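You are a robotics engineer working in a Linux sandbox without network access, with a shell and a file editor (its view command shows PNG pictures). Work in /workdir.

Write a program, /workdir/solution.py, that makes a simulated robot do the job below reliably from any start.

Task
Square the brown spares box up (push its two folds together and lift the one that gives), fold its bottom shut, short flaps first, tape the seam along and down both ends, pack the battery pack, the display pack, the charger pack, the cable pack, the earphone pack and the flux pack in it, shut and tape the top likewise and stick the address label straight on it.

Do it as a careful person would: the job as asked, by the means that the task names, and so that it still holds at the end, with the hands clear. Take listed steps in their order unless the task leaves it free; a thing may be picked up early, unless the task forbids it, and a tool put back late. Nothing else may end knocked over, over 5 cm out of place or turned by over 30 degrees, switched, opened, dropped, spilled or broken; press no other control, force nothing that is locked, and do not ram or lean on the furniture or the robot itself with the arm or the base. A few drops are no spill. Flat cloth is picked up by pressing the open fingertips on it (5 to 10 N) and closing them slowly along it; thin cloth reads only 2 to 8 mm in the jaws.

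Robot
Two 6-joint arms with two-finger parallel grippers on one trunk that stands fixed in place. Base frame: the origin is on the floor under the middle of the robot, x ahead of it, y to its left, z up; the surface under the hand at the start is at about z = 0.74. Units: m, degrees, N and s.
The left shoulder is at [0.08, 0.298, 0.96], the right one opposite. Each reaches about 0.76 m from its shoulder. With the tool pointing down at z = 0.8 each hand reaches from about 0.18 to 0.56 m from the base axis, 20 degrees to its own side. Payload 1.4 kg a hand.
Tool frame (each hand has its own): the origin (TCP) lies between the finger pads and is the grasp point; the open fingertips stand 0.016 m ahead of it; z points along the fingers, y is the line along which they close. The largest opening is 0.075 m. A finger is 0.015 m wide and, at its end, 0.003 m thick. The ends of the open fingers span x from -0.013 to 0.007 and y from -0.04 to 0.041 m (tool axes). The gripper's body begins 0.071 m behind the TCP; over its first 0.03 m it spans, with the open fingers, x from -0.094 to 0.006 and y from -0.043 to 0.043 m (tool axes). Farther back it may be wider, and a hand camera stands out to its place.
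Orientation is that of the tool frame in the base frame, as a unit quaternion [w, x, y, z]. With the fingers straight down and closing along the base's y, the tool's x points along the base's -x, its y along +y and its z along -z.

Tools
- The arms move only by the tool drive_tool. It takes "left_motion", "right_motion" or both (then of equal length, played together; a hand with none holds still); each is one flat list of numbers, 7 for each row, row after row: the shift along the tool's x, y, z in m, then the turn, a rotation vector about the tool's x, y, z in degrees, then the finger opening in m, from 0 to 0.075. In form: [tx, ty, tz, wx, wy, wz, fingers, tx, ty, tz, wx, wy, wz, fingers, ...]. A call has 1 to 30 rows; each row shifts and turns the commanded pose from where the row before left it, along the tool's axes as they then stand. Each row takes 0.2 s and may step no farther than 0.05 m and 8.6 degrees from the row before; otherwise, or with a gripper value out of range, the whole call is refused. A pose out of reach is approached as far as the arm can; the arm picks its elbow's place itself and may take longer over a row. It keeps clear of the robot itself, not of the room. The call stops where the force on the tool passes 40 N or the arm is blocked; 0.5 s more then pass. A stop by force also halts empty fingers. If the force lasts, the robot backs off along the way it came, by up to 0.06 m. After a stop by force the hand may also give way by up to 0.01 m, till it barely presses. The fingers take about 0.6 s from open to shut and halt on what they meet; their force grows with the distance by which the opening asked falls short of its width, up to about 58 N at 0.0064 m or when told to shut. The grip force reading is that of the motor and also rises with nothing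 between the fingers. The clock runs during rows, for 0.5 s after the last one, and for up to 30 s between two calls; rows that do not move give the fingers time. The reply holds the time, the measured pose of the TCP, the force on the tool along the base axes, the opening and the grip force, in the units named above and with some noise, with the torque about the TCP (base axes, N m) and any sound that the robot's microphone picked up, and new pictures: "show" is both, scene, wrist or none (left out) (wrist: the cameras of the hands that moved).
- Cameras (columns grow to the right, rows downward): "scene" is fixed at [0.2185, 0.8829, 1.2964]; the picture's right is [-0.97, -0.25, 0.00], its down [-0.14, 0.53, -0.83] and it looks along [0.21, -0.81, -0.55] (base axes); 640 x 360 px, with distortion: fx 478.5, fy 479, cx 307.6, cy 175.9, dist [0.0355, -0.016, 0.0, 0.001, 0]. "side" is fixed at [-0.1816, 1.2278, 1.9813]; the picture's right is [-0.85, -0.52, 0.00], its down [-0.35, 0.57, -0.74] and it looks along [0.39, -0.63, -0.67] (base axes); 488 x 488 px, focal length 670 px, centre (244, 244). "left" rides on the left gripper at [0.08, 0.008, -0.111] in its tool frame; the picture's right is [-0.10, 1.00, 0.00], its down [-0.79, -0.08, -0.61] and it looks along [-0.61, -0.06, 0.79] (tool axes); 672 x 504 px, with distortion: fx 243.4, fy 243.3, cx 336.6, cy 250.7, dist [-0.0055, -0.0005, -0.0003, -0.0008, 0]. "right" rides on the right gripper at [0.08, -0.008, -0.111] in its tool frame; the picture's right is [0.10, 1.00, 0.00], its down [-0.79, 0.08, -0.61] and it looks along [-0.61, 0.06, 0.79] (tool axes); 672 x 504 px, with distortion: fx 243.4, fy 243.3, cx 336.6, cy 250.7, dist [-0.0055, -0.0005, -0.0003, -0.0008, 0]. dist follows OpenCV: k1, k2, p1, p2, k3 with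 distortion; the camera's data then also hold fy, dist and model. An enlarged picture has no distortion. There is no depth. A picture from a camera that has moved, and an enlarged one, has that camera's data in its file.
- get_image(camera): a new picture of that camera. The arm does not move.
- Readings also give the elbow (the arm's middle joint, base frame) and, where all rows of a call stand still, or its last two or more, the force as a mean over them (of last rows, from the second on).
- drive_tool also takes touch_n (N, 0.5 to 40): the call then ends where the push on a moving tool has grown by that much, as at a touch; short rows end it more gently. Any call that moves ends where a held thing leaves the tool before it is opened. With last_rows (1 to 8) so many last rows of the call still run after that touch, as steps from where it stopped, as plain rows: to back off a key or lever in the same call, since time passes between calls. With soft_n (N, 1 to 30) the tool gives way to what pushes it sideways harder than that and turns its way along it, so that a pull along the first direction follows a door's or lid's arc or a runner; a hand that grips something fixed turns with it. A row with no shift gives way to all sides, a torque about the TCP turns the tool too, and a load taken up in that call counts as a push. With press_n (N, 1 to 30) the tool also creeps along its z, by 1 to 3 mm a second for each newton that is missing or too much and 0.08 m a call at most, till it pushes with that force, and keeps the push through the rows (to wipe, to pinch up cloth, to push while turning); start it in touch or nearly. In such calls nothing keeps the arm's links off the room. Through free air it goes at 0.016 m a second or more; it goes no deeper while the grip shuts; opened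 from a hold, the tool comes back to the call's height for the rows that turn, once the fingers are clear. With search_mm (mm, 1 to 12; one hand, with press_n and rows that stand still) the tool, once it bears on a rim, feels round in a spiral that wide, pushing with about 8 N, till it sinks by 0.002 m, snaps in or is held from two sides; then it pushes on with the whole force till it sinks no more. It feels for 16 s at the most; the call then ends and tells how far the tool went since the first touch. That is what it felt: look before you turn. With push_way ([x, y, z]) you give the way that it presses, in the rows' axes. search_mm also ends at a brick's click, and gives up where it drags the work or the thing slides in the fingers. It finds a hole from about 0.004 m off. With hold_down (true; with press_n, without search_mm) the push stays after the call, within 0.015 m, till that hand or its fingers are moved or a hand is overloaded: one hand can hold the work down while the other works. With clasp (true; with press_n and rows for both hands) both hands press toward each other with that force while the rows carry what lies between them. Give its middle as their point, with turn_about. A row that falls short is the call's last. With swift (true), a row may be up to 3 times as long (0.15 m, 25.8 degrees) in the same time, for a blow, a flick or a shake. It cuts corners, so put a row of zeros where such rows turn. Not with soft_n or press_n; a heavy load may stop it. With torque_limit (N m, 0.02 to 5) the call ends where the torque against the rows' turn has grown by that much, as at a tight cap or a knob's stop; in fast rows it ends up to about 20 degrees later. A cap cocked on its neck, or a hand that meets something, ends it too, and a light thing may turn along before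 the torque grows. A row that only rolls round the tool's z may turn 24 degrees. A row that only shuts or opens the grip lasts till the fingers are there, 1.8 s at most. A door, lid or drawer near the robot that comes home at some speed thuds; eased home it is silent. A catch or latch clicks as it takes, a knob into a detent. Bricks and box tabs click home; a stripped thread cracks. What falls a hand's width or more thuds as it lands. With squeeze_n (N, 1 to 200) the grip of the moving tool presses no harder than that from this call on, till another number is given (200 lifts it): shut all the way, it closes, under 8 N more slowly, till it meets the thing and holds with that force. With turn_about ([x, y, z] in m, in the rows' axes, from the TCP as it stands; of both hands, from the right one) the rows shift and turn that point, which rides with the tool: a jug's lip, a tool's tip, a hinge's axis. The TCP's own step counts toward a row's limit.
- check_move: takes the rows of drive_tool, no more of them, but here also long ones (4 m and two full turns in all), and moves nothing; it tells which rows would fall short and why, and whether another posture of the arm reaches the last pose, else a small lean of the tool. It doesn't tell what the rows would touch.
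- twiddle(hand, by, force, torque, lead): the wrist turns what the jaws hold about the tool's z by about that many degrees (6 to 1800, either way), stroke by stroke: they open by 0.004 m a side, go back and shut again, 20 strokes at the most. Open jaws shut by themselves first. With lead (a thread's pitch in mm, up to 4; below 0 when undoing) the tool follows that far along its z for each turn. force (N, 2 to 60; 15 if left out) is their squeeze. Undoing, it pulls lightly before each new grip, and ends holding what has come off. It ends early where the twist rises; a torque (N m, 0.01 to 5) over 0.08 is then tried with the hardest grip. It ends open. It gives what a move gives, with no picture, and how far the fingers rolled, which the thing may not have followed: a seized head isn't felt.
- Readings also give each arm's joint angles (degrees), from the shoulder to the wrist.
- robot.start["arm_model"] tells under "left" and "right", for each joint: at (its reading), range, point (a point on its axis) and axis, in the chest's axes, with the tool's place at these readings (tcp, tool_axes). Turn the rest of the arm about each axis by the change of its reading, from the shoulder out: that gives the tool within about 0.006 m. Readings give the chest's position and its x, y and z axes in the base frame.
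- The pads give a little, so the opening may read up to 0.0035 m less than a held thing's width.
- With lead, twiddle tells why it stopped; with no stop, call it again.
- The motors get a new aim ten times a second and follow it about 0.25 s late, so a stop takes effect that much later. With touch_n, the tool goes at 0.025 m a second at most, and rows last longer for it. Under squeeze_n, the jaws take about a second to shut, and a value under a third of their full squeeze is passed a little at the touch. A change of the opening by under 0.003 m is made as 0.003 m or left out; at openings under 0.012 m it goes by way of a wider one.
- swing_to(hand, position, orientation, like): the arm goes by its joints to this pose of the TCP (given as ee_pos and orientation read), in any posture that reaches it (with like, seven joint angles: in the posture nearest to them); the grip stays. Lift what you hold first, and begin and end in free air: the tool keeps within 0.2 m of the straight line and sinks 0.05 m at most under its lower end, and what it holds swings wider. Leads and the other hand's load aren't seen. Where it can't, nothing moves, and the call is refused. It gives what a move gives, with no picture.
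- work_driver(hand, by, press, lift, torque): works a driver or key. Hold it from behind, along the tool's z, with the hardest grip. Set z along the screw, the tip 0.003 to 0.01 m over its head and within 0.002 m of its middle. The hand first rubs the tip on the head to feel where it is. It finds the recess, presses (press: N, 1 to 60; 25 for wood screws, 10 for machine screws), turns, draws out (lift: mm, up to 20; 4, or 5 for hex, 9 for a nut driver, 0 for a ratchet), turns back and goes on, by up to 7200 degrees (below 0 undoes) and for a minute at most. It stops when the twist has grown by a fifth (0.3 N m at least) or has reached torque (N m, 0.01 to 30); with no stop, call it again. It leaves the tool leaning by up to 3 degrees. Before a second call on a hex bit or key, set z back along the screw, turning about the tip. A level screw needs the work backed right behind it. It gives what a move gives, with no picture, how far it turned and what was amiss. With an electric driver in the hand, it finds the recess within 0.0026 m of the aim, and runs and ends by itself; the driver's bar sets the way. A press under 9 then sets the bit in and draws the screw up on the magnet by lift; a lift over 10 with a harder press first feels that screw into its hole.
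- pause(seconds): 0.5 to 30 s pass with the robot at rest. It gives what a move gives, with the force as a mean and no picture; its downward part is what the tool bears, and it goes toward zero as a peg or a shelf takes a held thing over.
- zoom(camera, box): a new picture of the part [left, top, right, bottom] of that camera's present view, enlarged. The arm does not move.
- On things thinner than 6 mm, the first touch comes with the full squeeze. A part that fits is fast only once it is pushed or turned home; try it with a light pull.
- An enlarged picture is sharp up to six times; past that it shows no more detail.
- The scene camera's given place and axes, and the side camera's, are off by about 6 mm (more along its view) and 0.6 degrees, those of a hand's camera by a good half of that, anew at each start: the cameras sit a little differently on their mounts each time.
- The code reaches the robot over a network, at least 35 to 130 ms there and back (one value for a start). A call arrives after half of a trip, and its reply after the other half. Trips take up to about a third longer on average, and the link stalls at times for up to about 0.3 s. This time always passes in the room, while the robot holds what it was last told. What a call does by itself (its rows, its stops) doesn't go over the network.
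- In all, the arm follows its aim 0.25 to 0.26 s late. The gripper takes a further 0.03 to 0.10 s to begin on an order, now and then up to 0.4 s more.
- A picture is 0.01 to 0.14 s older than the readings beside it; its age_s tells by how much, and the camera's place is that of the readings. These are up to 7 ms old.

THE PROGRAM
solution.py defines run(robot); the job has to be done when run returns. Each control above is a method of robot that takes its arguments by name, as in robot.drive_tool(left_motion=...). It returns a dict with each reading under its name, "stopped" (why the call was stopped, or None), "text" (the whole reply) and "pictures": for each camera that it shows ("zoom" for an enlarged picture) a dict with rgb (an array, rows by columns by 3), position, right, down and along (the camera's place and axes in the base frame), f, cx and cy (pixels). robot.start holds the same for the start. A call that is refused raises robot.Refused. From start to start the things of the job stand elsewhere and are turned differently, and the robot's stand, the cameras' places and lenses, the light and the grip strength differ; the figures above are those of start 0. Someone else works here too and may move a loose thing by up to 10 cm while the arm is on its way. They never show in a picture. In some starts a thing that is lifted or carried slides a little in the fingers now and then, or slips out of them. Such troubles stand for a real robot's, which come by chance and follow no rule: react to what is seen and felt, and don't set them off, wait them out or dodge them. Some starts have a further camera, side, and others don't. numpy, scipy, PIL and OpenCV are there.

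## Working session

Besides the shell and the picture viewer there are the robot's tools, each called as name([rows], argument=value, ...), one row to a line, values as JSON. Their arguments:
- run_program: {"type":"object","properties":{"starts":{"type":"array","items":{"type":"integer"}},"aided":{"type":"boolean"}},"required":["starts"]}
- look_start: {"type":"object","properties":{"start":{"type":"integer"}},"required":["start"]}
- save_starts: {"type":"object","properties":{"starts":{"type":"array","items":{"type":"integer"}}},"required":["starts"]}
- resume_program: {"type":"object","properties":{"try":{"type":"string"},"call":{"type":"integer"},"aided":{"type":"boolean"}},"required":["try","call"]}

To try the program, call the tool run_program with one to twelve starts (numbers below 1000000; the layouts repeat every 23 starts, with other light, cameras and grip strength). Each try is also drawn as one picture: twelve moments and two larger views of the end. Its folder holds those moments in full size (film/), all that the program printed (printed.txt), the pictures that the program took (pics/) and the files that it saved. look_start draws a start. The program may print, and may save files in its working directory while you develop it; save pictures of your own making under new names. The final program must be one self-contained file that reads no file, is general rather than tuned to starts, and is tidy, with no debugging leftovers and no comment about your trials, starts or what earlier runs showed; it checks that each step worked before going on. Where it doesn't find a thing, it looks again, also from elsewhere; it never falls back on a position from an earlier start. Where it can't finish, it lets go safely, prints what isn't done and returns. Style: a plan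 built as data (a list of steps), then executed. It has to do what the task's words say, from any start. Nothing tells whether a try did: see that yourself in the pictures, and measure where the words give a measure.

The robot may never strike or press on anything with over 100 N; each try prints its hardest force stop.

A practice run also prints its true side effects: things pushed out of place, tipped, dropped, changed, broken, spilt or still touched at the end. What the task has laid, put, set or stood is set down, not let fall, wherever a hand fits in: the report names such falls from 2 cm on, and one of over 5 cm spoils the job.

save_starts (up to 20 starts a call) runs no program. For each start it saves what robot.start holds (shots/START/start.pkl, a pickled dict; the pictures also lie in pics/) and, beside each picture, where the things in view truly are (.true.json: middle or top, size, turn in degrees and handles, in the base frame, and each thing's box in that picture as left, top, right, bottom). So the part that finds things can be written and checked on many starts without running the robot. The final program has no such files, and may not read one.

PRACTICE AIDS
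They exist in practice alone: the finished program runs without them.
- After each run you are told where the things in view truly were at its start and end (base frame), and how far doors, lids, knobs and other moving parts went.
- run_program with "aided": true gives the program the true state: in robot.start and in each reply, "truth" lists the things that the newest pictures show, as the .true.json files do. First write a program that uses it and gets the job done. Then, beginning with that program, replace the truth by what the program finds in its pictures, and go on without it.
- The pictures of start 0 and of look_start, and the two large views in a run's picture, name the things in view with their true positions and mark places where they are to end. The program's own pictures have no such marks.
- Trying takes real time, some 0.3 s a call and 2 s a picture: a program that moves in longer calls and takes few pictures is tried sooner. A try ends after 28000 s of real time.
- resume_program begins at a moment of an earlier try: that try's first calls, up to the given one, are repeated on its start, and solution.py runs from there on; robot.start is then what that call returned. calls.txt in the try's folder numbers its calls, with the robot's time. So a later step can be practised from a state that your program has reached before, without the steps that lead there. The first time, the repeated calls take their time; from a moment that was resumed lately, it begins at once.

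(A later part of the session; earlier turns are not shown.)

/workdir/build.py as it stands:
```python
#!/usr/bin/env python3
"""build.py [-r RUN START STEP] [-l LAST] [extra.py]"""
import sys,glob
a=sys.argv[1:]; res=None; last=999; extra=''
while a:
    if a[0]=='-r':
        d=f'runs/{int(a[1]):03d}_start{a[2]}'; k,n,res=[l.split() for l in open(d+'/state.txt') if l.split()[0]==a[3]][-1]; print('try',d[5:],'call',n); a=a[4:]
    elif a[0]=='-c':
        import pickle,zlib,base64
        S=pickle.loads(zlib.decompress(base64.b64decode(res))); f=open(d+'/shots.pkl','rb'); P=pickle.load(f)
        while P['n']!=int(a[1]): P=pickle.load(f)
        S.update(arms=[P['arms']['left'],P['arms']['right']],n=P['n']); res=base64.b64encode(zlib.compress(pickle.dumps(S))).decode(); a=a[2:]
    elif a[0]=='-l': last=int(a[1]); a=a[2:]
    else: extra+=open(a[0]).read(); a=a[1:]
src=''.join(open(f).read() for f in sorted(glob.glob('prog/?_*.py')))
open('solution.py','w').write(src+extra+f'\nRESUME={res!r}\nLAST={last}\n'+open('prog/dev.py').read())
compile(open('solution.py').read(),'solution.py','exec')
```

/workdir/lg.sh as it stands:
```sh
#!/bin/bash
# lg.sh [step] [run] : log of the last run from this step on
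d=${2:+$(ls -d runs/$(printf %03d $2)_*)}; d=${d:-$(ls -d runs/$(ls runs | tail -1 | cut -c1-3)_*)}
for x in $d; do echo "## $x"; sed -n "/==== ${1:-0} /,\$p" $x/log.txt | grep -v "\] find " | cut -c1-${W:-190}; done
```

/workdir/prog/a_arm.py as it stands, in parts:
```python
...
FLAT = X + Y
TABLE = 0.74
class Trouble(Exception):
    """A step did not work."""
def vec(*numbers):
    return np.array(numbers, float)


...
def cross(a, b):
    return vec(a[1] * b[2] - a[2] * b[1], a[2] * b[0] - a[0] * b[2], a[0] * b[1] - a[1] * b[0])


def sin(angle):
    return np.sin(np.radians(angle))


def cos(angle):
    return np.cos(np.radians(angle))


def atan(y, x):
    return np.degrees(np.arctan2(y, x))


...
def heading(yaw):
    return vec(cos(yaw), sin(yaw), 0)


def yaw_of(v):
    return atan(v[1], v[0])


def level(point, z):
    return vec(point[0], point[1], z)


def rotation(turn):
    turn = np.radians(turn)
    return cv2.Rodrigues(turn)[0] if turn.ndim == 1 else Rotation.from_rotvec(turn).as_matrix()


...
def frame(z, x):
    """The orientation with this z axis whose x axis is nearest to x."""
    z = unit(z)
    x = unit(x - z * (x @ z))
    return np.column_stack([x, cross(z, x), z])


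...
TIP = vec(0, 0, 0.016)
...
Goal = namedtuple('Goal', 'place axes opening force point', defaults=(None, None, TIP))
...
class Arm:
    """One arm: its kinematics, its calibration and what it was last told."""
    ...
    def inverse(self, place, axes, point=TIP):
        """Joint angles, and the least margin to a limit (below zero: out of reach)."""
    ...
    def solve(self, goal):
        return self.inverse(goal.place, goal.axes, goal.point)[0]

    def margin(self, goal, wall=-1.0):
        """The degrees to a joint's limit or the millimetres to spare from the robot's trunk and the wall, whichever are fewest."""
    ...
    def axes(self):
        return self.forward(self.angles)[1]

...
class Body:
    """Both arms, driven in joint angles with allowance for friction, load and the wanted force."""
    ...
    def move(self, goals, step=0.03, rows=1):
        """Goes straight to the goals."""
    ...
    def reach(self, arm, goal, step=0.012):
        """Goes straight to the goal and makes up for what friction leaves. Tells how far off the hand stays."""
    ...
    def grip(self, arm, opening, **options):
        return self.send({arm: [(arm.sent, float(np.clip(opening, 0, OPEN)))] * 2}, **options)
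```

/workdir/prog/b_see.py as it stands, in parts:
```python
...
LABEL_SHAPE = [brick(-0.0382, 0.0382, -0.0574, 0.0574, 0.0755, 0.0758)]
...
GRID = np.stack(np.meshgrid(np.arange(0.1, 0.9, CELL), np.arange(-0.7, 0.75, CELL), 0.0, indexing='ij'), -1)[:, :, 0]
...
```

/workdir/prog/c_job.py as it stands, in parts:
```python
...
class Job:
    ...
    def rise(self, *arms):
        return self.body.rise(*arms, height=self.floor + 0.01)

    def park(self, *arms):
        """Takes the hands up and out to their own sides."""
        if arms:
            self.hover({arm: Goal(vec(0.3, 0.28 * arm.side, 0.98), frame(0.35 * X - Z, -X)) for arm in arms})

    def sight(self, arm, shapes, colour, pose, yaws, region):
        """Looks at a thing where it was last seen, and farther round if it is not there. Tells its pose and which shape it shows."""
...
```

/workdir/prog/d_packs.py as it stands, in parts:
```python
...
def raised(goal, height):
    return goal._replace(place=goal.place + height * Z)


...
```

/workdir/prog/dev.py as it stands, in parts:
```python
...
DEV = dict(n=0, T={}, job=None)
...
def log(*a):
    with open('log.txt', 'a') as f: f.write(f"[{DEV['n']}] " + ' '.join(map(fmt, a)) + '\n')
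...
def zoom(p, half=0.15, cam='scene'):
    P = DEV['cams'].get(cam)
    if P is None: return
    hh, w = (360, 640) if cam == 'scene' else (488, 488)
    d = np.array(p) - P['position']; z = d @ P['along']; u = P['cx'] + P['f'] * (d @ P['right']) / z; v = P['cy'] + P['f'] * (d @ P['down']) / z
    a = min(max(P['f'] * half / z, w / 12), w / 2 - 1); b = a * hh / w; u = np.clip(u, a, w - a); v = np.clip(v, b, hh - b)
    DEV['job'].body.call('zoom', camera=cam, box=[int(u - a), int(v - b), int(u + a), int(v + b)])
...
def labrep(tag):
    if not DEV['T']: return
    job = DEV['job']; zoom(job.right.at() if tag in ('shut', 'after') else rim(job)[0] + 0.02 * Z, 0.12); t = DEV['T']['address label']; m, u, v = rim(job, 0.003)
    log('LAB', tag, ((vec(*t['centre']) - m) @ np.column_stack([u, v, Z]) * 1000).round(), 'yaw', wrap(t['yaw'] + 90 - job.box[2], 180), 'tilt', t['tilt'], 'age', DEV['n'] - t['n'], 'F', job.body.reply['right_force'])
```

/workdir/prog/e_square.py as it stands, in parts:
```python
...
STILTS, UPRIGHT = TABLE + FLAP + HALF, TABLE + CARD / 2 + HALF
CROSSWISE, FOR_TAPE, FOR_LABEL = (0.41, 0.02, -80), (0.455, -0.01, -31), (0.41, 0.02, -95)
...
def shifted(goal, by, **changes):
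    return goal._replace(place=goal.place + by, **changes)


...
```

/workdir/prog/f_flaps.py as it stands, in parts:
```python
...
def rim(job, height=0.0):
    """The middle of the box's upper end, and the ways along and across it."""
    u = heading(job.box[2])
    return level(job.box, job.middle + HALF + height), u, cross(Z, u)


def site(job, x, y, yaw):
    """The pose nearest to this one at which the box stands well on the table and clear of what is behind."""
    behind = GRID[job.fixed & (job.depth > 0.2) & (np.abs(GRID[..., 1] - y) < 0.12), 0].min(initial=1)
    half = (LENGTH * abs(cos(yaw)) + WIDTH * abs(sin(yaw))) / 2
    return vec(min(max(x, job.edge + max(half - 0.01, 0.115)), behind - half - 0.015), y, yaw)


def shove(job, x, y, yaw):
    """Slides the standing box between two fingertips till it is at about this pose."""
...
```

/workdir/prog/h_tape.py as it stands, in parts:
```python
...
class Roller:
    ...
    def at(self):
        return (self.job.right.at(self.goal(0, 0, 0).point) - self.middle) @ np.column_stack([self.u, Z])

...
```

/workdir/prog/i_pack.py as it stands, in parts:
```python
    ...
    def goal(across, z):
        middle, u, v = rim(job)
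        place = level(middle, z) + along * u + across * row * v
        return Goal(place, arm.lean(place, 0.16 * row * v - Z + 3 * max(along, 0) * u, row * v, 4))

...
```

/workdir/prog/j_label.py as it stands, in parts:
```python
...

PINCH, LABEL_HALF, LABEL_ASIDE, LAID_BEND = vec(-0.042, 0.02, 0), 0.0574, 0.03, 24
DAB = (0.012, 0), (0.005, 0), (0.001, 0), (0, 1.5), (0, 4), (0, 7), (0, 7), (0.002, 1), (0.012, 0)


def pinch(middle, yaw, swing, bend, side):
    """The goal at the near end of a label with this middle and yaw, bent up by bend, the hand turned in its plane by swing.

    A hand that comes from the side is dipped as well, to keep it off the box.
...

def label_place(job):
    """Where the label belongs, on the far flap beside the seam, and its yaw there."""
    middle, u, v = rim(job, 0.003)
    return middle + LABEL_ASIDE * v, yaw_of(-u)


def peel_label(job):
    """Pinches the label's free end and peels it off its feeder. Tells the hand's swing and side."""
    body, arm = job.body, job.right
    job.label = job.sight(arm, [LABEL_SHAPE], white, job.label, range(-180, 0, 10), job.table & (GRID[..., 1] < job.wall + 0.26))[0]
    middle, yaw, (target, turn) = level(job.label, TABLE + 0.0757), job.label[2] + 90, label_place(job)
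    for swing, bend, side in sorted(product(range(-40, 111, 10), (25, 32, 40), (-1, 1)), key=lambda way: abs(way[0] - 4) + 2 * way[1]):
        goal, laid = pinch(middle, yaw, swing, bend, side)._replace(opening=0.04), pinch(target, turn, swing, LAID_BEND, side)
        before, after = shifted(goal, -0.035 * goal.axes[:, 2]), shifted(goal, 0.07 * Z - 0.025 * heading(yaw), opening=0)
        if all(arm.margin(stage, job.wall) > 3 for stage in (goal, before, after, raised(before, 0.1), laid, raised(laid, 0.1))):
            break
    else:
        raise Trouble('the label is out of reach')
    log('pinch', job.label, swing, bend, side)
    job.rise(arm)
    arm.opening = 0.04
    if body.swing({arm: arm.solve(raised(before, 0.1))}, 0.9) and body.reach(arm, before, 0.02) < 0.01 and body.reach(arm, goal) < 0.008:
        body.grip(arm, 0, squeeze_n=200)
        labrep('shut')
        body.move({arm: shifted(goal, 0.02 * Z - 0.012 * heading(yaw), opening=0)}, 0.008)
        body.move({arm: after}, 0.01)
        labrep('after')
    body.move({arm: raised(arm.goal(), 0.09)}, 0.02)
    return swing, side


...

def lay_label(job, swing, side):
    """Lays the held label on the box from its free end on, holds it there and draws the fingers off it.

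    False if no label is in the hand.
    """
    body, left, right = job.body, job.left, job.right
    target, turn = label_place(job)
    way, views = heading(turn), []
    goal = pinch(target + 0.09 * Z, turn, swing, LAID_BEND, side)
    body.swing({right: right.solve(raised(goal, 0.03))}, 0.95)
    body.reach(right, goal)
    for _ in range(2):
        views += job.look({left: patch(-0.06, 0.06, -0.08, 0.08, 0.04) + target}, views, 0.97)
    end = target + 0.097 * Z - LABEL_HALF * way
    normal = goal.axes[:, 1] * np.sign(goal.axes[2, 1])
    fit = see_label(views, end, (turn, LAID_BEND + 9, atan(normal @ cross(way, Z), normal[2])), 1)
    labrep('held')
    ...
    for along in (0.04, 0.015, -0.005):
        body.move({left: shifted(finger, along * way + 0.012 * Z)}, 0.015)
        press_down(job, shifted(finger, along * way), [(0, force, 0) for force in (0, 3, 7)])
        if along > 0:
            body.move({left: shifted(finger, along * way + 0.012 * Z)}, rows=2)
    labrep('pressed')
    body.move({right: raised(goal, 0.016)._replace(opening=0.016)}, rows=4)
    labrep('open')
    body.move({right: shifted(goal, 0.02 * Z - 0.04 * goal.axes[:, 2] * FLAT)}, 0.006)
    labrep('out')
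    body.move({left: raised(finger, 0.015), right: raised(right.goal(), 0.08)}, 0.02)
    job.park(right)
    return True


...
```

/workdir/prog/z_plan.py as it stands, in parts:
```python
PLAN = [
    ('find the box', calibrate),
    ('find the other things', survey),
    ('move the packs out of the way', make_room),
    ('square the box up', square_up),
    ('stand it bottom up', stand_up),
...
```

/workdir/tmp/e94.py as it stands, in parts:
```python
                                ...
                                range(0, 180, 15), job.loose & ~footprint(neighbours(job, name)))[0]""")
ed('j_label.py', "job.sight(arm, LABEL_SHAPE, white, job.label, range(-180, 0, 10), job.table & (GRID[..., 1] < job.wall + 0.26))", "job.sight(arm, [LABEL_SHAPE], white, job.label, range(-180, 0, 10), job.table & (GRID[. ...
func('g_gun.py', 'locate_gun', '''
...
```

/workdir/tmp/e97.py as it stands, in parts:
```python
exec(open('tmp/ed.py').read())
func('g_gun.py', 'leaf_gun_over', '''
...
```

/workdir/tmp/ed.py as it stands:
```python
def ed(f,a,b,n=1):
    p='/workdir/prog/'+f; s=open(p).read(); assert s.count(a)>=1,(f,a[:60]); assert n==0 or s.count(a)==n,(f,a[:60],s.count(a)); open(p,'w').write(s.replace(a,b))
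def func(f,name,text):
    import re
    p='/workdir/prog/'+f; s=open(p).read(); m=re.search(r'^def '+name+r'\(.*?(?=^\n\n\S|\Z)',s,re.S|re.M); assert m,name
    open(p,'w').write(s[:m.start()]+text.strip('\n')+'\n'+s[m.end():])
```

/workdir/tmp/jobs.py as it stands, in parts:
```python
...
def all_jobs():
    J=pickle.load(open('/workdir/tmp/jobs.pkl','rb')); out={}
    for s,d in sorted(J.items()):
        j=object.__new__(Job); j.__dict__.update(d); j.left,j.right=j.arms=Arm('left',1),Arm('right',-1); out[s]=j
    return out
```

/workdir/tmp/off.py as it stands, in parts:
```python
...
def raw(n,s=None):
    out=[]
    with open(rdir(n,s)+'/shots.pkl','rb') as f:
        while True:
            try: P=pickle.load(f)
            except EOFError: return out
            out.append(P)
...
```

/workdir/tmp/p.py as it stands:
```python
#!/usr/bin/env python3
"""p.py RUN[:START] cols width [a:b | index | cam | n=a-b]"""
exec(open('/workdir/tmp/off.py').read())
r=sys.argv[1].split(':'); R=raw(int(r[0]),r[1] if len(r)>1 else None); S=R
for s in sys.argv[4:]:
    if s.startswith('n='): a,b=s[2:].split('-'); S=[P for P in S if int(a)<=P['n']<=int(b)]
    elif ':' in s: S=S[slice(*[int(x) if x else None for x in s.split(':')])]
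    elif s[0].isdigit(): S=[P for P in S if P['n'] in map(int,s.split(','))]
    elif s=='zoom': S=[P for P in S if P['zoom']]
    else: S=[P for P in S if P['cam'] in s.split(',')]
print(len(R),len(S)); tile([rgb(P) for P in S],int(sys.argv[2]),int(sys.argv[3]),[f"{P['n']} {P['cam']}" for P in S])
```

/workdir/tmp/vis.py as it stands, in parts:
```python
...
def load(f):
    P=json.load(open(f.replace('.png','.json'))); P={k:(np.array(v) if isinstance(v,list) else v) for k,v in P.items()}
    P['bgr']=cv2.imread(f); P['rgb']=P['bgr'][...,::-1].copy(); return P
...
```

View /workdir/tmp/m.png

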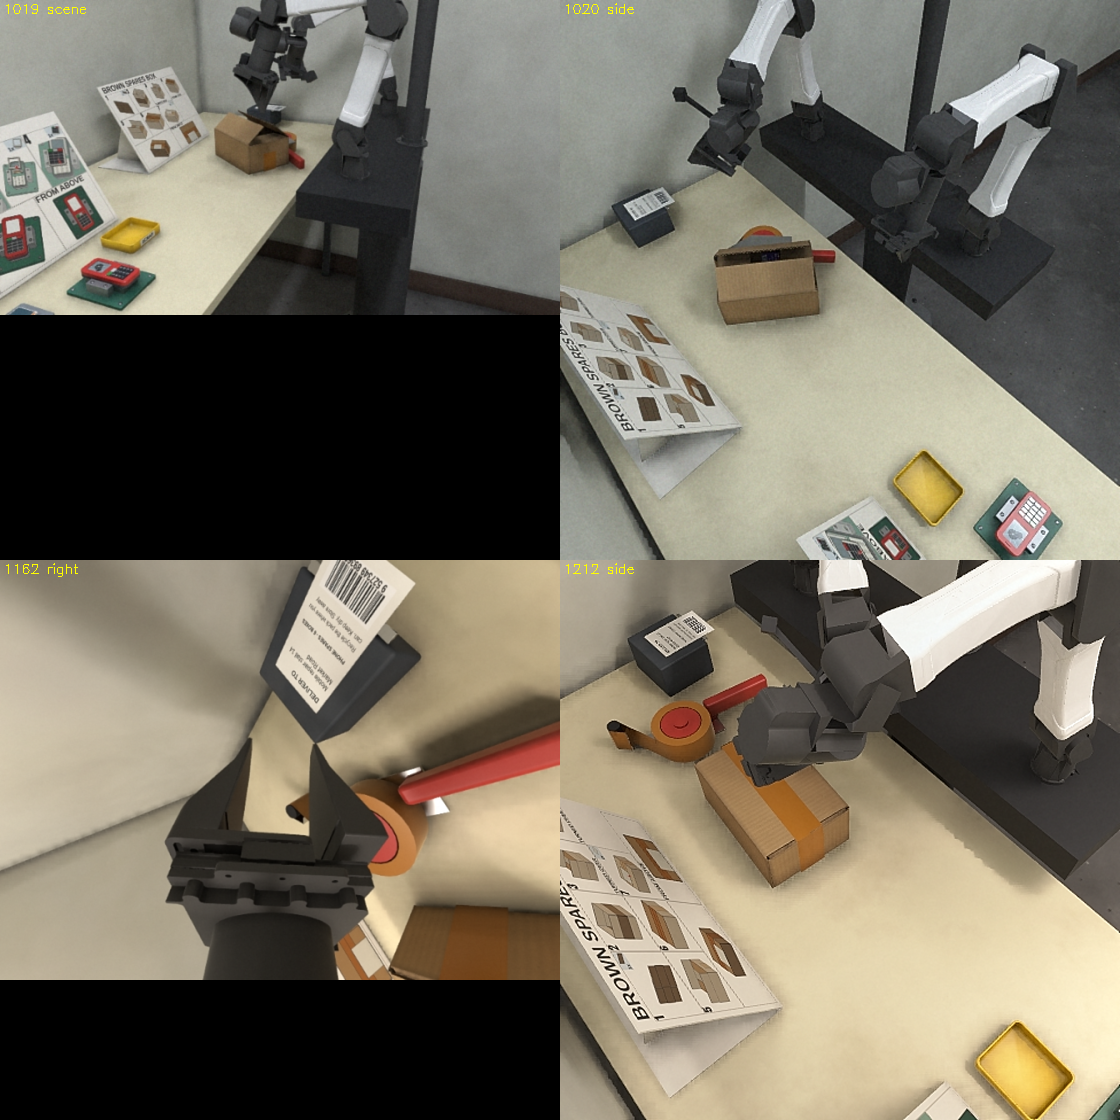

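```bash
cd /workdir && cat > exp/trace.py <<'EOF'

_drive = Body.drive
def drive(self, paths):
    out = _drive(self, paths)
    for arm in paths:
        log('drive', arm.name[0], [f.name for f in traceback.extract_stack()[-4:-1]], len(paths[arm]), 'tip', arm.at().round(3), 'e', ((arm.at() - arm.goal().place) * 1000).round(), 'dq', (arm.angles - arm.wanted).round(), 'q', arm.reading.round(), 'F', self.reply[arm.name + '_force'])
        if arm.name == 'right' and DEV['n'] < TRACE_END: zoom(arm.at(), 0.2, 'side')
    return out
Body.drive = drive
TRACE_END = 1180
def once(job):
    lay_label(job, *peel_label(job))
PLAN[25] = ('once', once)
EOF
./build.py -r 99 66 25 -l 26 exp/trace.py
```

```text
try 099_start66 call 1160
```

resume_program(try="099_start66", call=1160, aided=true)

```text
start 66: the program ran to its end; ended at 1626 s after 24 calls; force stops 0; side effects: none; picture: runs/100_start66/film.png
truly, at the start (base frame, m): brown spares box middle [0.271, 0.076, 0.742], turned -11.0 degrees; battery pack middle [0.302, 0.26, 0.751], turned -49.0 degrees; brown spares box inside top [0.263, 0.035, 0.818], turned -11.0 degrees; display pack middle [0.232, 0.398, 0.752], turned 173.0 degrees; charger pack middle [0.42, 0.289, 0.758], turned -93.0 degrees; cable pack middle [0.604, 0.397, 0.754], turned -44.0 degrees; earphone pack middle [0.308, 0.47, 0.755], turned -89.0 degrees; flux pack middle [0.375, 0.364, 0.756], turned 156.0 degrees; address label middle [0.313, -0.404, 0.815], turned -88.0 degrees; brown spares box left bottom flap middle [0.221, 0.002, 0.748], turned to 0.0 degrees (shut 90.0, open 0.0); brown spares box front bottom flap middle [0.255, -0.009, 0.742], turned to 0.0 degrees (shut 90.0, open 0.0); brown spares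 box left wall middle [0.237, 0.083, 0.748], turned to 2.0 degrees (shut 90.0, open 0.0); brown spares box back bottom flap middle [0.402, -0.037, 0.751], turned to 0.0 degrees (shut 90.0, open 0.0); brown spares box back wall middle [0.418, 0.048, 0.751], turned to 178.0 degrees (shut 90.0, open 0.0); brown spares box left top flap middle [0.252, 0.164, 0.748], turned to 0.0 degrees (shut 90.0, open 0.0); brown spares box front top flap middle [0.287, 0.161, 0.742], turned to 0.0 degrees (shut 90.0, open 0.0)
truly, at the end (base frame, m): brown spares box middle [0.488, 0.016, 0.79], turned -95.0 degrees; battery pack middle [0.443, -0.051, 0.758], turned 85.0 degrees; brown spares box inside top [0.411, 0.022, 0.748], turned -95.0 degrees; display pack middle [0.448, 0.018, 0.756], turned -94.0 degrees; charger pack middle [0.373, 0.03, 0.761], turned -97.0 degrees; cable pack middle [0.442, 0.022, 0.781], turned 86.0 degrees; earphone pack middle [0.359, -0.04, 0.762], turned -96.0 degrees; flux pack middle [0.359, 0.032, 0.795], turned 175.0 degrees; address label middle [0.313, -0.404, 0.815], turned -88.0 degrees; brown spares box right top flap middle [0.404, -0.053, 0.833], turned to 91.0 degrees (shut 90.0, open 0.0); brown spares box front top flap middle [0.449, 0.019, 0.838], turned to 90.4 degrees (shut 90.0, open 0.0); brown spares box back top flap middle [0.372, 0.023, 0.838], turned to 90.4 degrees (shut 90.0, open 0.0); brown spares box left top flap middle [0.418, 0.094, 0.832], turned to 93.2 degrees (shut 90.0, open 0.0); brown spares box right wall middle [0.401, -0.091, 0.79], turned to 89.0 degrees (shut 90.0, open 0.0); brown spares box back wall middle [0.334, 0.026, 0.79], turned to 91.0 degrees (shut 90.0, open 0.0); brown spares box right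 bottom flap middle [0.404, -0.053, 0.745], turned to 89.7 degrees (shut 90.0, open 0.0)
truly, parts that move: brown spares box left bottom flap turns from 90 (shut) to 0 (open) degrees: 0 at the start, 0 to 154.4 on the way, 90.4 at the end; brown spares box front bottom flap turns from 90 (shut) to 0 (open) degrees: 0 at the start, -0.8 to 90.4 on the way, 90 at the end; brown spares box left wall turns from 90 (shut) to 0 (open) degrees: 2 at the start, 2 to 135 on the way, 89 at the end; brown spares box back bottom flap turns from 90 (shut) to 0 (open) degrees: 0 at the start, -18.7 to 90.4 on the way, 90 at the end; brown spares box back wall turns from 90 (shut) to 0 (open) degrees: 178 at the start, 45 to 178 on the way, 91 at the end; brown spares box left top flap turns from 90 (shut) to 0 (open) degrees: 0 at the start, 0 to 153.8 on the way, 93.2 at the end; brown spares box front top flap turns from 90 (shut) to 0 (open) degrees: 0 at the start, -0.3 to 90.5 on the way, 90.4 at the end; brown spares box back top flap turns from 90 (shut) to 0 (open) degrees: 0 at the start, -1.3 to 90.5 on the way, 90.4 at the end
The box is packed, taped and labelled.
```

```bash
cd /workdir && W=200 ./lg.sh 25 | head -24; python3 tmp/p.py 100 4 300 zoom 0:8
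```

```text
## runs/100_start66
[1160] ==== 25 once  clock 1600
[1161] drive r (sight look swing) 6 tip [0.359 -0.341 0.892] e [-2 -1 -1] dq [-0 0 0 0 -0 -0] q [20 12 122 41 136 -10] F (-3.5 -2.3 0.6)
[1164] drive r (sight look swing) 11 tip [0.353 -0.285 0.868] e [-2 -1 1] dq [-0 -0 0 0 0 0] q [4 31 91 71 87 -14] F (-4.6 -0.7 0.4)
[1166] pinch [0.309 -0.4061 -88.5] 80 40 -1
[1167] drive r (once peel_label swing) 11 tip [0.268 -0.357 0.93] e [-2 -1 0] dq [0 -0 1 0 -0 -0] q [25 29 116 83 140 12] F (0.4 -1.9 0.6)
[1169] drive r (move play play) 5 tip [0.269 -0.357 0.844] e [-2 -2 14] dq [0 -1 -0 4 0 0] q [25 45 117 68 141 12] F (-3.1 -2.7 9.7)
[1171] drive r (move play play) 5 tip [0.271 -0.356 0.919] e [1 -0 -1] dq [-0 -0 -0 -0 -0 -0] q [25 30 116 80 140 12] F (0.2 0.7 -1.9)
[1173] TEXT (the right forearm leant on something, up to 7 N)
[1173] drive r (once lay_label swing) 16 tip [0.422 -0.058 0.975] e [4 -35 14] dq [-3 -5 0 7 -1 7] q [58 17 111 14 146 -62] F (-0.8 -3.3 0.4)
[1175] drive r (move play play) 3 tip [0.423 -0.056 0.977] e [5 -32 46] dq [-3 -8 -2 12 -1 6] q [59 17 112 13 146 -63] F (-2.1 -4.5 0.2)
[1177] drive l (rise play play) 7 tip [0.313 0.036 0.962] e [-2 3 -18] dq [-0 1 3 -3 -0 -0] q [35 -15 137 14 83 74] F (-2.5 2.6 -1.7)
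[1179] drive l (lay_label look swing) 11 tip [0.394 0.118 0.941] e [-1 2 -29] dq [0 3 3 -3 1 0] q [27 -7 128 15 94 26] F (-3.4 0.7 -1.4)
[1182] drive l (lay_label look swing) 10 tip [0.427 0.071 1.014] e [-1 1 -1] dq [-0 -0 0 0 0 -0] q [13 21 83 52 48 20] F (-5.1 -0.7 -1.2)
[1183] label ([0.4366 -0.04037 0.938 85.17 32.94 25.74] [0.009237 0.009619 0.003929 6.921 5.943 4.289] 0.01227 2) expected [0.4368 -0.04031 0.938] (84.93 33 26.43)
[1184] LAB held [431 -61 -26] yaw -82.93 tilt 0 age 0 F (-1.2 -4.4 0.3)
[1184] done T: c=[0.4112 0.02141 0.79] front=[0.488, 0.016, 0.79] yaw=-95.0 tilt=90 th=[89.0] FT=90 KT=90 LT=93 RT=91 cpu 0.7785
12 8
```

View /workdir/tmp/m.png

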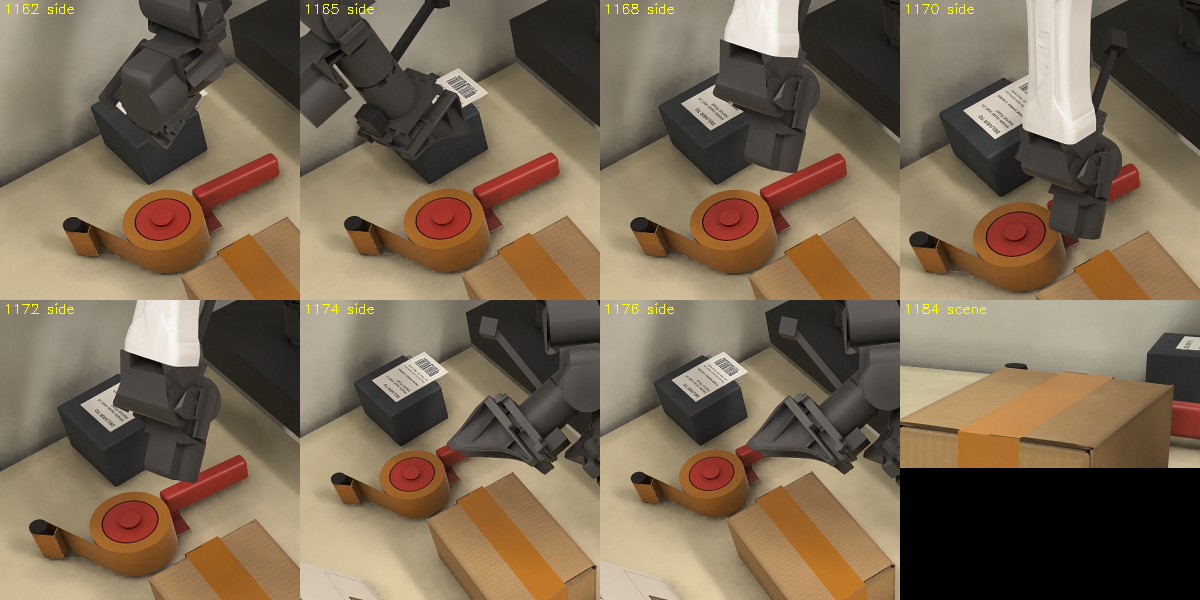

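```bash
cd /workdir && cat tmp/jobs.py; cat > tmp/l20.py <<'EOF'
exec(open('/workdir/tmp/jobs.py').read())
R=raw(100,'66'); T={t['name']:t for P in R for t in (P['truth'] or [])}
print(T['label feeder'], T['address label'])
J=all_jobs(); print(list(J) if isinstance(J,dict) else len(J))
EOF
python3 tmp/l20.py; grep "berth\|survey" runs/099_start66/log.txt | cut -c1-120; grep -h "pinch" runs/09[19]_*/log.txt
```

```text
exec(open('/workdir/tmp/off.py').read())
def all_jobs():
    J=pickle.load(open('/workdir/tmp/jobs.pkl','rb')); out={}
    for s,d in sorted(J.items()):
        j=object.__new__(Job); j.__dict__.update(d); j.left,j.right=j.arms=Arm('left',1),Arm('right',-1); out[s]=j
    return out
{'name': 'label feeder', 'centre': [0.339, -0.403, 0.777], 'size': [0.12, 0.118, 0.075], 'yaw': -88.0, 'tilt': 0, 'foot_top_z': [0.74, 0.815]} {'name': 'address label', 'centre': [0.313, -0.404, 0.815], 'size': [0.076, 0.114, 0.0], 'yaw': -88.0, 'tilt': 0, 'foot_top_z': [0.814, 0.816]}
[0, 1, 2, 3, 4, 5, 6, 7, 8, 9, 10, 11, 14, 15, 17, 18, 20, 21, 22]
[51] survey 0.14 -0.486 [0.3913 -0.229 -6.85] [0.3113 -0.4052 -88.51] {'battery': array([  0.3044,   0.2595, 130.77  ]),
[263] berth [0.392 -0.224 -40]
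[197] pinched l tip [0.321 0.13 0.927] e [3 -1 8] F (-0.2 -1.3 -1.8) g 0.0027
[1109] pinch [0.5134 -0.3518 -92.82] 10 25 1
[203] pinched l tip [0.311 0.12 0.928] e [3 -1 10] F (-0.1 -1 -2.1) g 0.0026
[1130] pinch [0.5853 -0.3523 -90.17] 10 25 1
[205] pinched l tip [0.319 0.066 0.929] e [3 -2 10] F (1.2 0 -1.5) g 0.0026
[1145] pinch [0.5781 -0.452 -93.79] 10 25 1
[176] pinched l tip [0.325 0.1 0.929] e [4 -1 10] F (1.4 -1.3 -2) g 0.0028
[1172] pinch [0.6266 -0.4079 -93.08] 10 25 1
[171] pinched l tip [0.325 0.067 0.929] e [2 -3 11] F (1.2 0.1 -1.9) g 0.0028
[1093] pinch [0.4877 -0.4479 -92.5] 10 25 1
[220] pinched l tip [0.318 0.054 0.929] e [2 -2 10] F (-0.6 1.2 -1.8) g 0.0026
[170] pinched l tip [0.312 0.078 0.925] e [3 1 6] F (-1.5 1.7 0.9) g 0.0027
[1098] pinch [0.5092 -0.4433 -89.28] 10 25 1
[202] pinched l tip [0.326 0.066 0.928] e [3 -0 9] F (0.6 0 -2.8) g 0.0029
[208] pinched l tip [0.31 0.097 0.929] e [3 -2 11] F (-0.3 -0.9 -2.1) g 0.0027
[1149] pinch [0.5762 -0.4471 -85.52] 20 25 -1
[190] pinched l tip [0.338 0.113 0.93] e [4 -2 11] F (-0.9 0.2 -1.1) g 0.0027
[1150] pinch [0.6721 -0.35 -81.67] 30 25 -1
[203] pinched l tip [0.332 0.131 0.929] e [3 -1 10] F (-0.4 -1.1 -3.2) g 0.0029
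[216] pinched l tip [0.319 0.059 0.93] e [2 -4 12] F (-0.3 -1 -3.3) g 0.0027
[1152] pinch [0.7148 -0.4355 -80.5] 10 25 1
[198] pinched l tip [0.315 0.057 0.929] e [2 -4 10] F (-0.7 0.1 -1.5) g 0.0027
[1130] pinch [0.5942 -0.4475 -91.99] 10 25 1
[246] pinched l tip [0.317 0.11 0.925] e [2 2 6] F (0 1 -0.7) g 0.0026
[1172] pinch [0.5011 -0.4024 -90.78] 10 25 1
[196] pinched l tip [0.316 0.124 0.929] e [4 -4 10] F (-2.8 2.6 0.8) g 0.0026
[163] pinched l tip [0.356 0.122 0.931] e [3 -2 12] F (1.2 -1.5 -1.6) g 0.0027
[1227] pinch [0.6681 -0.3475 -90.84] 0 25 1
[195] pinched l tip [0.307 0.131 0.928] e [2 -4 10] F (0.8 0.1 -1.3) g 0.0027
[1177] pinch [0.481 -0.402 -94.25] 10 25 1
[194] pinched l tip [0.306 0.133 0.926] e [2 0 8] F (0.1 -1.4 -1.7) g 0.003
[1134] pinch [0.5109 -0.354 -92.86] 10 25 1
[198] pinched l tip [0.32 0.126 0.927] e [4 -1 8] F (-0.2 -1.2 -2.5) g 0.0029
[1127] pinch [0.592 -0.3526 -89.93] 10 25 1
[162] pinched l tip [0.319 0.113 0.927] e [2 -2 9] F (0.2 -0.8 -2.2) g 0.0027
[1147] pinch [0.7103 -0.3201 -119.7] 0 25 1
[245] pinched l tip [0.318 0.087 0.926] e [3 0 8] F (0.2 -0.6 -1.3) g 0.0027
[1171] pinch [0.622 -0.3805 -114.6] 0 25 1
[219] pinched l tip [0.309 0.115 0.925] e [2 1 7] F (0 2.1 0.3) g 0.0029
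[1164] pinch [0.3083 -0.4059 -88.46] 80 40 -1
[1183] pinch [0.3089 -0.4053 -88.37] 80 40 -1
[1198] pinch [0.3087 -0.4054 -88.46] 80 40 -1
[197] pinched l tip [0.31 0.118 0.924] e [3 1 6] F (-1.1 2.6 1.1) g 0.0027
[1128] pinch [0.6215 -0.2554 -118.2] -10 25 1
```

```bash
cd /workdir && cat > tmp/l20.py <<'EOF'
exec(open('/workdir/tmp/jobs.py').read())
import glob,json
out=[]
for s in range(23):
    for f in glob.glob(f'shots/{s}/**/*.true.json',recursive=True):
        d=json.load(open(f)); d=d if isinstance(d,list) else d.get('things',d)
        t=[t for t in d if t['name']=='address label']
        if t: out.append(f"{s}:{t[0]['centre'][:2]} {t[0]['yaw']}"); break
print(*out,sep='; ')
arm=Arm('right',-1); yaw=2; mid=vec(0.313,-0.404,0.8157); Rz=rotation(yaw*Z)
def hand(w):
    pts=[]
    for s in (-1,1):
        for (x,z,t) in ((-0.013,0.016,0.003),(0.007,0.016,0.003),(-0.025,-0.01,0.008),(0.007,-0.01,0.008),(-0.05,-0.04,0.018),(0.007,-0.04,0.018),(-0.094,-0.071,0.03),(0.007,-0.071,0.03)):
            pts+= [(x,s*w/2,z),(x,s*(w/2+t),z)]
    pts+=[(x,y,z) for x in(-0.094,0.007) for y in(-0.043,0.043) for z in(-0.071,-0.1,-0.15)]+[(x,y,z) for x in (0.08,0.105) for y in (-0.018,0.018) for z in (-0.138,-0.108)]
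    return np.array(pts)-TIP
def gap(p,lo,hi): return np.maximum(lo-p,p-hi).max(1).min()*1000
res=[]
for py in (0.025,0,-0.025):
  for swing,bend,dip,side in product(range(-100,111,10),range(0,71,10),(-45,-30,-15,0,15,30,45),(-1,1)):
    way=heading(-swing); axes=Rz@rotation(bend*Y)@frame(cos(dip)*way-sin(dip)*Z,side*cross(Z,way))
    g=Goal(mid+Rz@vec(-0.044,py,0),axes); b=shifted(g,-0.03*axes[:,2])
    if arm.inverse(g.place,axes)[1]<0: continue
    m=min(arm.margin(g,-0.486),arm.margin(b,-0.486))
    if m<-12: continue
    P=np.vstack([q.place+hand(0.025)@axes.T for q in (g,b)]); L=(P-mid)@Rz
    f=gap(L,vec(-0.033,-0.06,-0.08),vec(0.085,0.06,-0.001)); low=(P[:,2].min()-0.74)*1000
    n=axes[:,1]*np.sign(axes[2,1])@Rz
    res.append((round(np.degrees(np.arccos(n[2]))),round(atan(n[0],n[2])),round(atan(n[1],n[2])),py,swing,bend,dip,side,round(m),round(f),round(low),arm.solve(g).round()))
res.sort(key=lambda r:r[0]); print(len(res)); print('tilt pitch roll | py swing bend dip side | margin feeder low')
for r in [r for r in res if r[9]>-3][:28]: print(*r)
EOF
python3 tmp/l20.py
```

```text
0:[0.606, -0.405] -83.0; 1:[0.488, -0.451] -92.0; 2:[0.71, -0.43] -81.0; 3:[0.495, -0.447] -90.0; 4:[0.613, -0.255] -118.0; 5:[0.593, -0.452] -92.0; 6:[0.579, -0.451] -86.0; 7:[0.495, -0.397] -90.0; 8:[0.555, -0.403] -92.0; 9:[0.657, -0.348] -91.0; 10:[0.483, -0.401] -95.0; 11:[0.673, -0.353] -82.0; 12:[0.509, -0.354] -93.0; 13:[0.595, -0.347] -90.0; 14:[0.717, -0.316] -119.0; 15:[0.622, -0.381] -114.0; 16:[0.569, -0.453] -94.0; 17:[0.473, -0.356] -89.0; 18:[0.548, -0.346] -91.0; 19:[0.623, -0.401] -93.0; 20:[0.313, -0.404] -88.0; 21:[0.67, -0.432] -58.0; 22:[0.595, -0.497] -90.0Traceback (most recent call last):
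  File "/workdir/tmp/l20.py", line 30, in <module>
    res.append((round(np.degrees(np.arccos(n[2]))),round(atan(n[0],n[2])),round(atan(n[1],n[2])),py,swing,bend,dip,side,round(m),round(f),round(low),arm.solve(g).round()))
                ~~~~~^^^^^^^^^^^^^^^^^^^^^^^^^^^^^
ValueError: cannot convert float NaN to integer
```

```bash
cd /workdir && sed -i 's/np.arccos(n\[2\])/np.arccos(min(n[2],1))/; s/^print(\*out.*//' tmp/l20.py && python3 tmp/l20.py
```

```text
778
tilt pitch roll | py swing bend dip side | margin feeder low
0 0 0 0.025 100 0 0 1 1 -1 33 [ 29.  66. 121.  83. 143. -90.]
0 0 0 -0.025 90 0 0 1 -12 4 33 [ 17.  66. 132.  72. 165. -90.]
10 10 0 0.025 100 10 0 1 -4 1 26 [ 29.  67. 120.  86. 143. -98.]
15 -3 -15 0.025 100 0 15 1 1 -2 57 [  28.   48.  131.   67.  142. -110.]
16 7 -15 0.025 100 10 15 1 1 -1 53 [  27.   49.  128.   72.  141. -117.]
20 20 0 0 100 20 0 1 -6 0 12 [  23.   67.  122.   87.  149. -104.]
20 20 0 -0.025 100 20 0 1 -6 -2 12 [  16.   68.  124.   87.  156. -102.]
30 28 -15 -0.025 60 20 15 -1 -9 -2 46 [ 14.  26. 165. -36. 153. -46.]
31 10 -30 0.025 90 10 30 -1 -3 -2 60 [ 17.  36. 125.  51. 145.  26.]
33 16 -30 0.025 80 10 30 -1 -4 0 60 [ 20.  29. 135.  37. 146.  13.]
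35 21 -30 0.025 70 10 30 -1 -10 1 61 [ 22.  22. 145.  22. 147.  -1.]
35 21 -30 0 70 10 30 -1 -10 0 61 [ 16.  19. 149.  11. 147. -12.]
35 21 -30 -0.025 70 10 30 -1 -5 -2 61 [  9.  17. 154.  -2. 146. -24.]
36 26 -28 -0.025 60 10 30 -1 -2 1 61 [  9.  11. 164. -19. 142. -40.]
37 30 -26 0 50 10 30 -1 -4 7 62 [ 15.   6. 170. -22. 139. -43.]
37 30 -26 -0.025 50 10 30 -1 -3 7 62 [  6.   7. 173. -34. 134. -55.]
38 35 -17 0.025 70 30 15 -1 4 2 31 [ 26.  38. 136.  35. 153.   2.]
38 26 -32 0.025 80 20 30 -1 10 -2 56 [ 19.  34. 129.  45. 144.  10.]
38 35 -17 0 70 30 15 -1 4 2 31 [ 20.  35. 142.  22. 156. -11.]
40 40 0 0.025 70 40 0 -1 -6 1 5 [ 30.  49. 135.  39. 163.   6.]
40 40 0 0 70 40 0 -1 -6 1 5 [ 23.  45. 143.  16. 166. -14.]
40 40 0 0 80 40 0 -1 -11 -2 -7 [ 21.  60. 124.  57. 167.  22.]
41 31 -32 0.025 70 20 30 -1 4 1 60 [ 21.  26. 139.  31. 144.  -4.]
41 40 -15 0 50 30 15 -1 -9 5 54 [ 19.  16. 166. -19. 146. -48.]
41 31 -32 0 70 20 30 -1 -2 -2 60 [ 15.  23. 143.  21. 145. -14.]
41 40 -15 -0.025 50 30 15 -1 -3 5 54 [ 11.  17. 170. -35. 143. -61.]
43 36 -31 -0.025 60 20 30 -1 -1 0 61 [  8.  13. 157.  -4. 140. -40.]
44 0 -44 0.025 100 10 45 -1 21 -2 62 [  8.  31. 121.  53. 132.  22.]
```

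```bash
cd /workdir && grep -n "FOR_LABEL" prog/*.py | cut -c1-170; sed -n '/^def rim/,/^def fold_short/p' prog/f_flaps.py | head -75
```

```text
prog/e_square.py:7:CROSSWISE, FOR_TAPE, FOR_LABEL = (0.41, 0.02, -80), (0.455, -0.01, -31), (0.41, 0.02, -95)
prog/g_gun.py:124:    boxes = [placed(tube(90, [0] * 8), *site(job, *pose)) for pose in (FOR_TAPE, CROSSWISE, FOR_LABEL, for_packing(job))]
prog/z_plan.py:27:    ('turn the box for the label', shove, *FOR_LABEL),
def rim(job, height=0.0):
    """The middle of the box's upper end, and the ways along and across it."""
    u = heading(job.box[2])
    return level(job.box, job.middle + HALF + height), u, cross(Z, u)


def site(job, x, y, yaw):
    """The pose nearest to this one at which the box stands well on the table and clear of what is behind."""
    behind = GRID[job.fixed & (job.depth > 0.2) & (np.abs(GRID[..., 1] - y) < 0.12), 0].min(initial=1)
    half = (LENGTH * abs(cos(yaw)) + WIDTH * abs(sin(yaw))) / 2
    return vec(min(max(x, job.edge + max(half - 0.01, 0.115)), behind - half - 0.015), y, yaw)


def shove(job, x, y, yaw):
    """Slides the standing box between two fingertips till it is at about this pose."""
    target = site(job, x, y, yaw)
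    for _ in range(4):
        pose = job.box[:3]
        change = target - pose
        if norm(change[:2]) < 0.018 and abs(change[2]) < 5:
            return
        height = job.middle + 0.008
        take_between(job, level(pose, height), pose[2], 5)
        stages = [clasp(job, level(pose + k * change, height), pose[2] + k * change[2], 0, 5)
                  for k in np.linspace(0, 1, int(norm(change[:2]) / 0.01 + abs(change[2]) / 4) + 3)]
        job.body.play({arm: [stage[arm] for stage in stages + stages[-1:]] for arm in job.arms})
        rep('shoved'); peek()
        let_go(job, level(target, height), target[2])
        job.box[:3] = target
        locate_box(job)
    raise Trouble('the box does not go to its place')


def bend_short_flaps(job):
    """Bends both short flaps well past level, since they spring back, and draws the fingers out. Tells how far they went."""
    body = job.body
    middle, u, v = rim(job, -CARD)

    def fingers(angle, radius, force=0.0, gap=0.0):
        goals, tilt = {}, np.interp(angle, (90, 150), (18, 12))
        for arm in job.arms:
            out = -arm.side * u
            place = middle + (LENGTH / 2 + gap - radius * sin(angle)) * out + radius * cos(angle) * Z - 0.009 * v
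            goals[arm] = Goal(place, arm.lean(place, 0.25 * v - cos(tilt) * Z - sin(tilt) * out, sin(10) * out - cos(10) * v, 4), 0,
                              -force * (cos(angle) * out + sin(angle) * Z))
        return goals

    def sweep(stages):
        stages = [fingers(*stage) for stage in stages]
        body.play({arm: [stage[arm] for stage in stages] for arm in job.arms})

    def bent():
        return min(atan(LENGTH / 2 + (arm.at() - middle) @ u * arm.side, arm.at()[2] - middle[2]) for arm in job.arms)

    job.hover(fingers(0, 0.1, gap=0.03))
    body.move(fingers(0, 0.055, gap=0.02), 0.02)
    peek('before')
    for angles in np.split(np.linspace(7.5, 142.5, 18), 3):
        sweep((angle, np.interp(angle, (0, 60, 150), (0.055, 0.052, 0.044)), np.interp(angle, (0, 30), (2, 7))) for angle in angles)
        rep(bent()); peek()
    for force in (8.5, 10, 12):
        if bent() < 144:
            sweep([(142.5, 0.045, force)] * 2)
            log('more', bent())
    body.pause(10 if bent() > 125 else 1)
    rep(bent()); peek()
    reached = bent()
    sweep([(145, 0.048, 3), (137, 0.053, 1), (130, 0.058)])
    sweep([(120, 0.064), (110, 0.068), (100, 0.068), (85, 0.068), (60, 0.06), (30, 0.06)])
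    body.move(fingers(0, 0.1, gap=0.03))
    return reached


def fold_short_flaps(job):
```

```bash
cd /workdir && cat > /tmp/e1.py <<'EOF'
exec(open('tmp/ed.py').read())
f='j_label.py'
ed(f,"PINCH, LABEL_HALF, LABEL_ASIDE, LAID_BEND = vec(-0.042, 0.02, 0), 0.0574, 0.03, 24\n","LABEL_HALF, LABEL_ASIDE, LAID_BEND = 0.0574, 0.03, 24\n")
ed(f,"(0.002, 1), (0.012, 0)\n","""(0.002, 1), (0.012, 0)
Pinch = namedtuple('Pinch', 'swing bend side dip spot', defaults=(0, (-0.042, 0.02, 0)))
Pinch.__doc__ = 'How the hand holds a spot of the label: turned in its plane by swing and out of it by dip, with its end bent up by bend.'
FROM_END = sorted((Pinch(*way) for way in product(range(-40, 41, 10), (25, 32, 40), (-1, 1))), key=lambda way: abs(way.swing - 4) + 2 * way.bend)
FROM_SIDE = [Pinch(swing, 0, 1, 10, (-0.05, 0.025, 0)) for swing in range(92, 111, 3)]
""")
func(f,'pinch','''
def pinching(middle, yaw, pinch):
    """The goal at which the hand holds a label with this middle and yaw."""
    way = heading(-pinch.swing)
    axes = frame(cos(pinch.dip) * way - sin(pinch.dip) * Z, pinch.side * cross(Z, way))
    return Goal(middle + rotation(yaw * Z) @ pinch.spot, rotation(yaw * Z) @ rotation(pinch.bend * Y) @ axes)


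def peeling(job, pinch):
    """The goals over, before and at the label on its feeder, and the two that peel it off."""
    way = heading(job.label[2] + 90)
    goal = pinching(level(job.label, TABLE + 0.0757), yaw_of(way), pinch)._replace(opening=0.04)
    before = shifted(goal, -0.035 * goal.axes[:, 2])
    return [raised(before, 0.1), before, goal, shifted(goal, 0.02 * Z - 0.012 * way, opening=0), shifted(goal, 0.07 * Z - 0.025 * way, opening=0)]


def least_margin(job, goals):
    return min(job.right.margin(goal, job.wall) for goal in goals)


def set_for_label(job):
    """Turns the box to suit the hand, which has to take the label from the side if the feeder stands close to the robot."""
    job.sideways = not any(least_margin(job, peeling(job, pinch)) > 3 for pinch in FROM_END)
    shove(job, *FOR_LABEL + job.sideways * vec(0.02, 0, 45))
''')
func(f,'label_place','''
def label_place(job):
    """Where the label belongs, on a flap beside the seam, and its yaw there."""
    middle, u, v = rim(job, 0.003)
    return middle + LABEL_ASIDE * (-v if job.sideways else v), yaw_of(-u)


def laying(job, pinch):
    return pinching(*label_place(job), pinch._replace(bend=LAID_BEND))
''')
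func(f,'peel_label','''
def peel_label(job):
    """Pinches the label's free end and peels it off its feeder. Tells how it is held."""
    body, arm = job.body, job.right
    job.park(job.left)
    job.label = job.sight(arm, [LABEL_SHAPE], white, job.label, range(-180, 0, 10), job.table & (GRID[..., 1] < job.wall + 0.26))[0]
    margins = {pinch: min(least_margin(job, peeling(job, pinch) + [laying(job, pinch), raised(laying(job, pinch), 0.1)]), 3)
               for pinch in (FROM_SIDE if job.sideways else FROM_END)}
    pinch = max(margins, key=margins.get)
    log('pinch', job.label, pinch, margins[pinch])
    if margins[pinch] < -10:
        raise Trouble('the label is out of reach')
    over, before, goal, lifted, after = peeling(job, pinch)
    job.rise(arm)
    arm.opening = goal.opening
    if body.swing({arm: arm.solve(over)}, 0.9) and body.reach(arm, before, 0.02) < 0.01 and body.reach(arm, goal) < 0.008:
        body.grip(arm, 0, squeeze_n=200)
        labrep('shut')
        body.move({arm: lifted}, 0.008)
        body.move({arm: after}, 0.01)
        labrep('after')
    body.move({arm: raised(arm.goal(), 0.09)}, 0.02)
    return pinch
''')
ed(f,"def lay_label(job, swing, side):","def lay_label(job, pinch):")
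ed(f,"goal = pinch(target + 0.09 * Z, turn, swing, LAID_BEND, side)","goal = raised(laying(job, pinch), 0.09)")
ed(f,"0.02 * Z - 0.04 * goal.axes[:, 2] * FLAT","0.02 * Z - 0.037 * way")
ed(f,"lay_label(job, *peel_label(job))","lay_label(job, peel_label(job))")
ed('z_plan.py',"shove, *FOR_LABEL)","set_for_label)")
EOF
python3 /tmp/e1.py; cat > tmp/l21.py <<'EOF'
exec(open('/workdir/tmp/jobs.py').read())
J=all_jobs()
for s,j in J.items():
    j.sideways=not any(least_margin(j,peeling(j,p))>3 for p in FROM_END)
    j.box=vec(*site(j,*FOR_LABEL+j.sideways*vec(0.02,0,45)),90); j.middle=UPRIGHT
    M={p:min(least_margin(j,peeling(j,p)+[laying(j,p),raised(laying(j,p),0.1)]),3) for p in (FROM_SIDE if j.sideways else FROM_END)}
    p=max(M,key=M.get); print(s,p[:3],round(M[p]),end='; ')
    if j.sideways:
        print()
        for p in FROM_SIDE: print(p.swing,[round(j.right.margin(g,j.wall)) for g in peeling(j,p)+[laying(j,p),raised(laying(j,p),0.1)]], j.right.solve(peeling(j,p)[0]).round(), j.right.solve(laying(j,p)).round())
EOF
python3 tmp/l21.py
```

```text
0 (30, 25, -1) 3; 1 (10, 25, 1) 3; 2 (10, 25, 1) 3; 3 (10, 25, 1) 3; 4 (-10, 25, 1) 3; 5 (10, 25, 1) 3; 6 (20, 25, -1) 3; 7 (10, 25, 1) 3; 8 (10, 25, 1) 3; 9 (10, 25, 1) 3; 10 (10, 25, 1) 3; 11 (30, 25, -1) 3; 14 (0, 25, 1) 3; 15 (0, 25, 1) 3; 17 (20, 25, -1) 3; 18 (10, 25, 1) 3; 20 (101, 0, 1) -26; 
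92 [-4, -15, -15, -27, -26, -16, 16] [  40.   30.  134.   92.  139. -102.] [  28.   45.  157. -104.   84.   65.]
95 [-5, -8, -11, -23, -26, -20, 15] [  38.   31.  131.   93.  137. -101.] [  30.   48.  157. -108.   89.   66.]
98 [-7, -4, -7, -18, -26, -23, 12] [  37.   32.  128.   95.  136. -100.] [  32.   50.  157. -111.   93.   66.]
101 [-9, 2, -3, -13, -26, -26, 8] [  35.   34.  126.   97.  134. -100.] [  34.   52.  157. -114.   98.   67.]
104 [-10, 7, 1, -8, -21, -29, 5] [ 34.  35. 123.  98. 133. -99.] [  36.   54.  157. -117.  103.   68.]
107 [-12, 5, 6, -2, -15, -31, 1] [ 32.  36. 121. 100. 131. -99.] [  38.   56.  156. -119.  108.   68.]
110 [-13, 3, 9, 3, -10, -33, -2] [ 31.  38. 118. 101. 130. -98.] [  41.   57.  155. -121.  113.   68.]
21 (20, 25, 1) 3; 22 (10, 25, 1) 3; 
```

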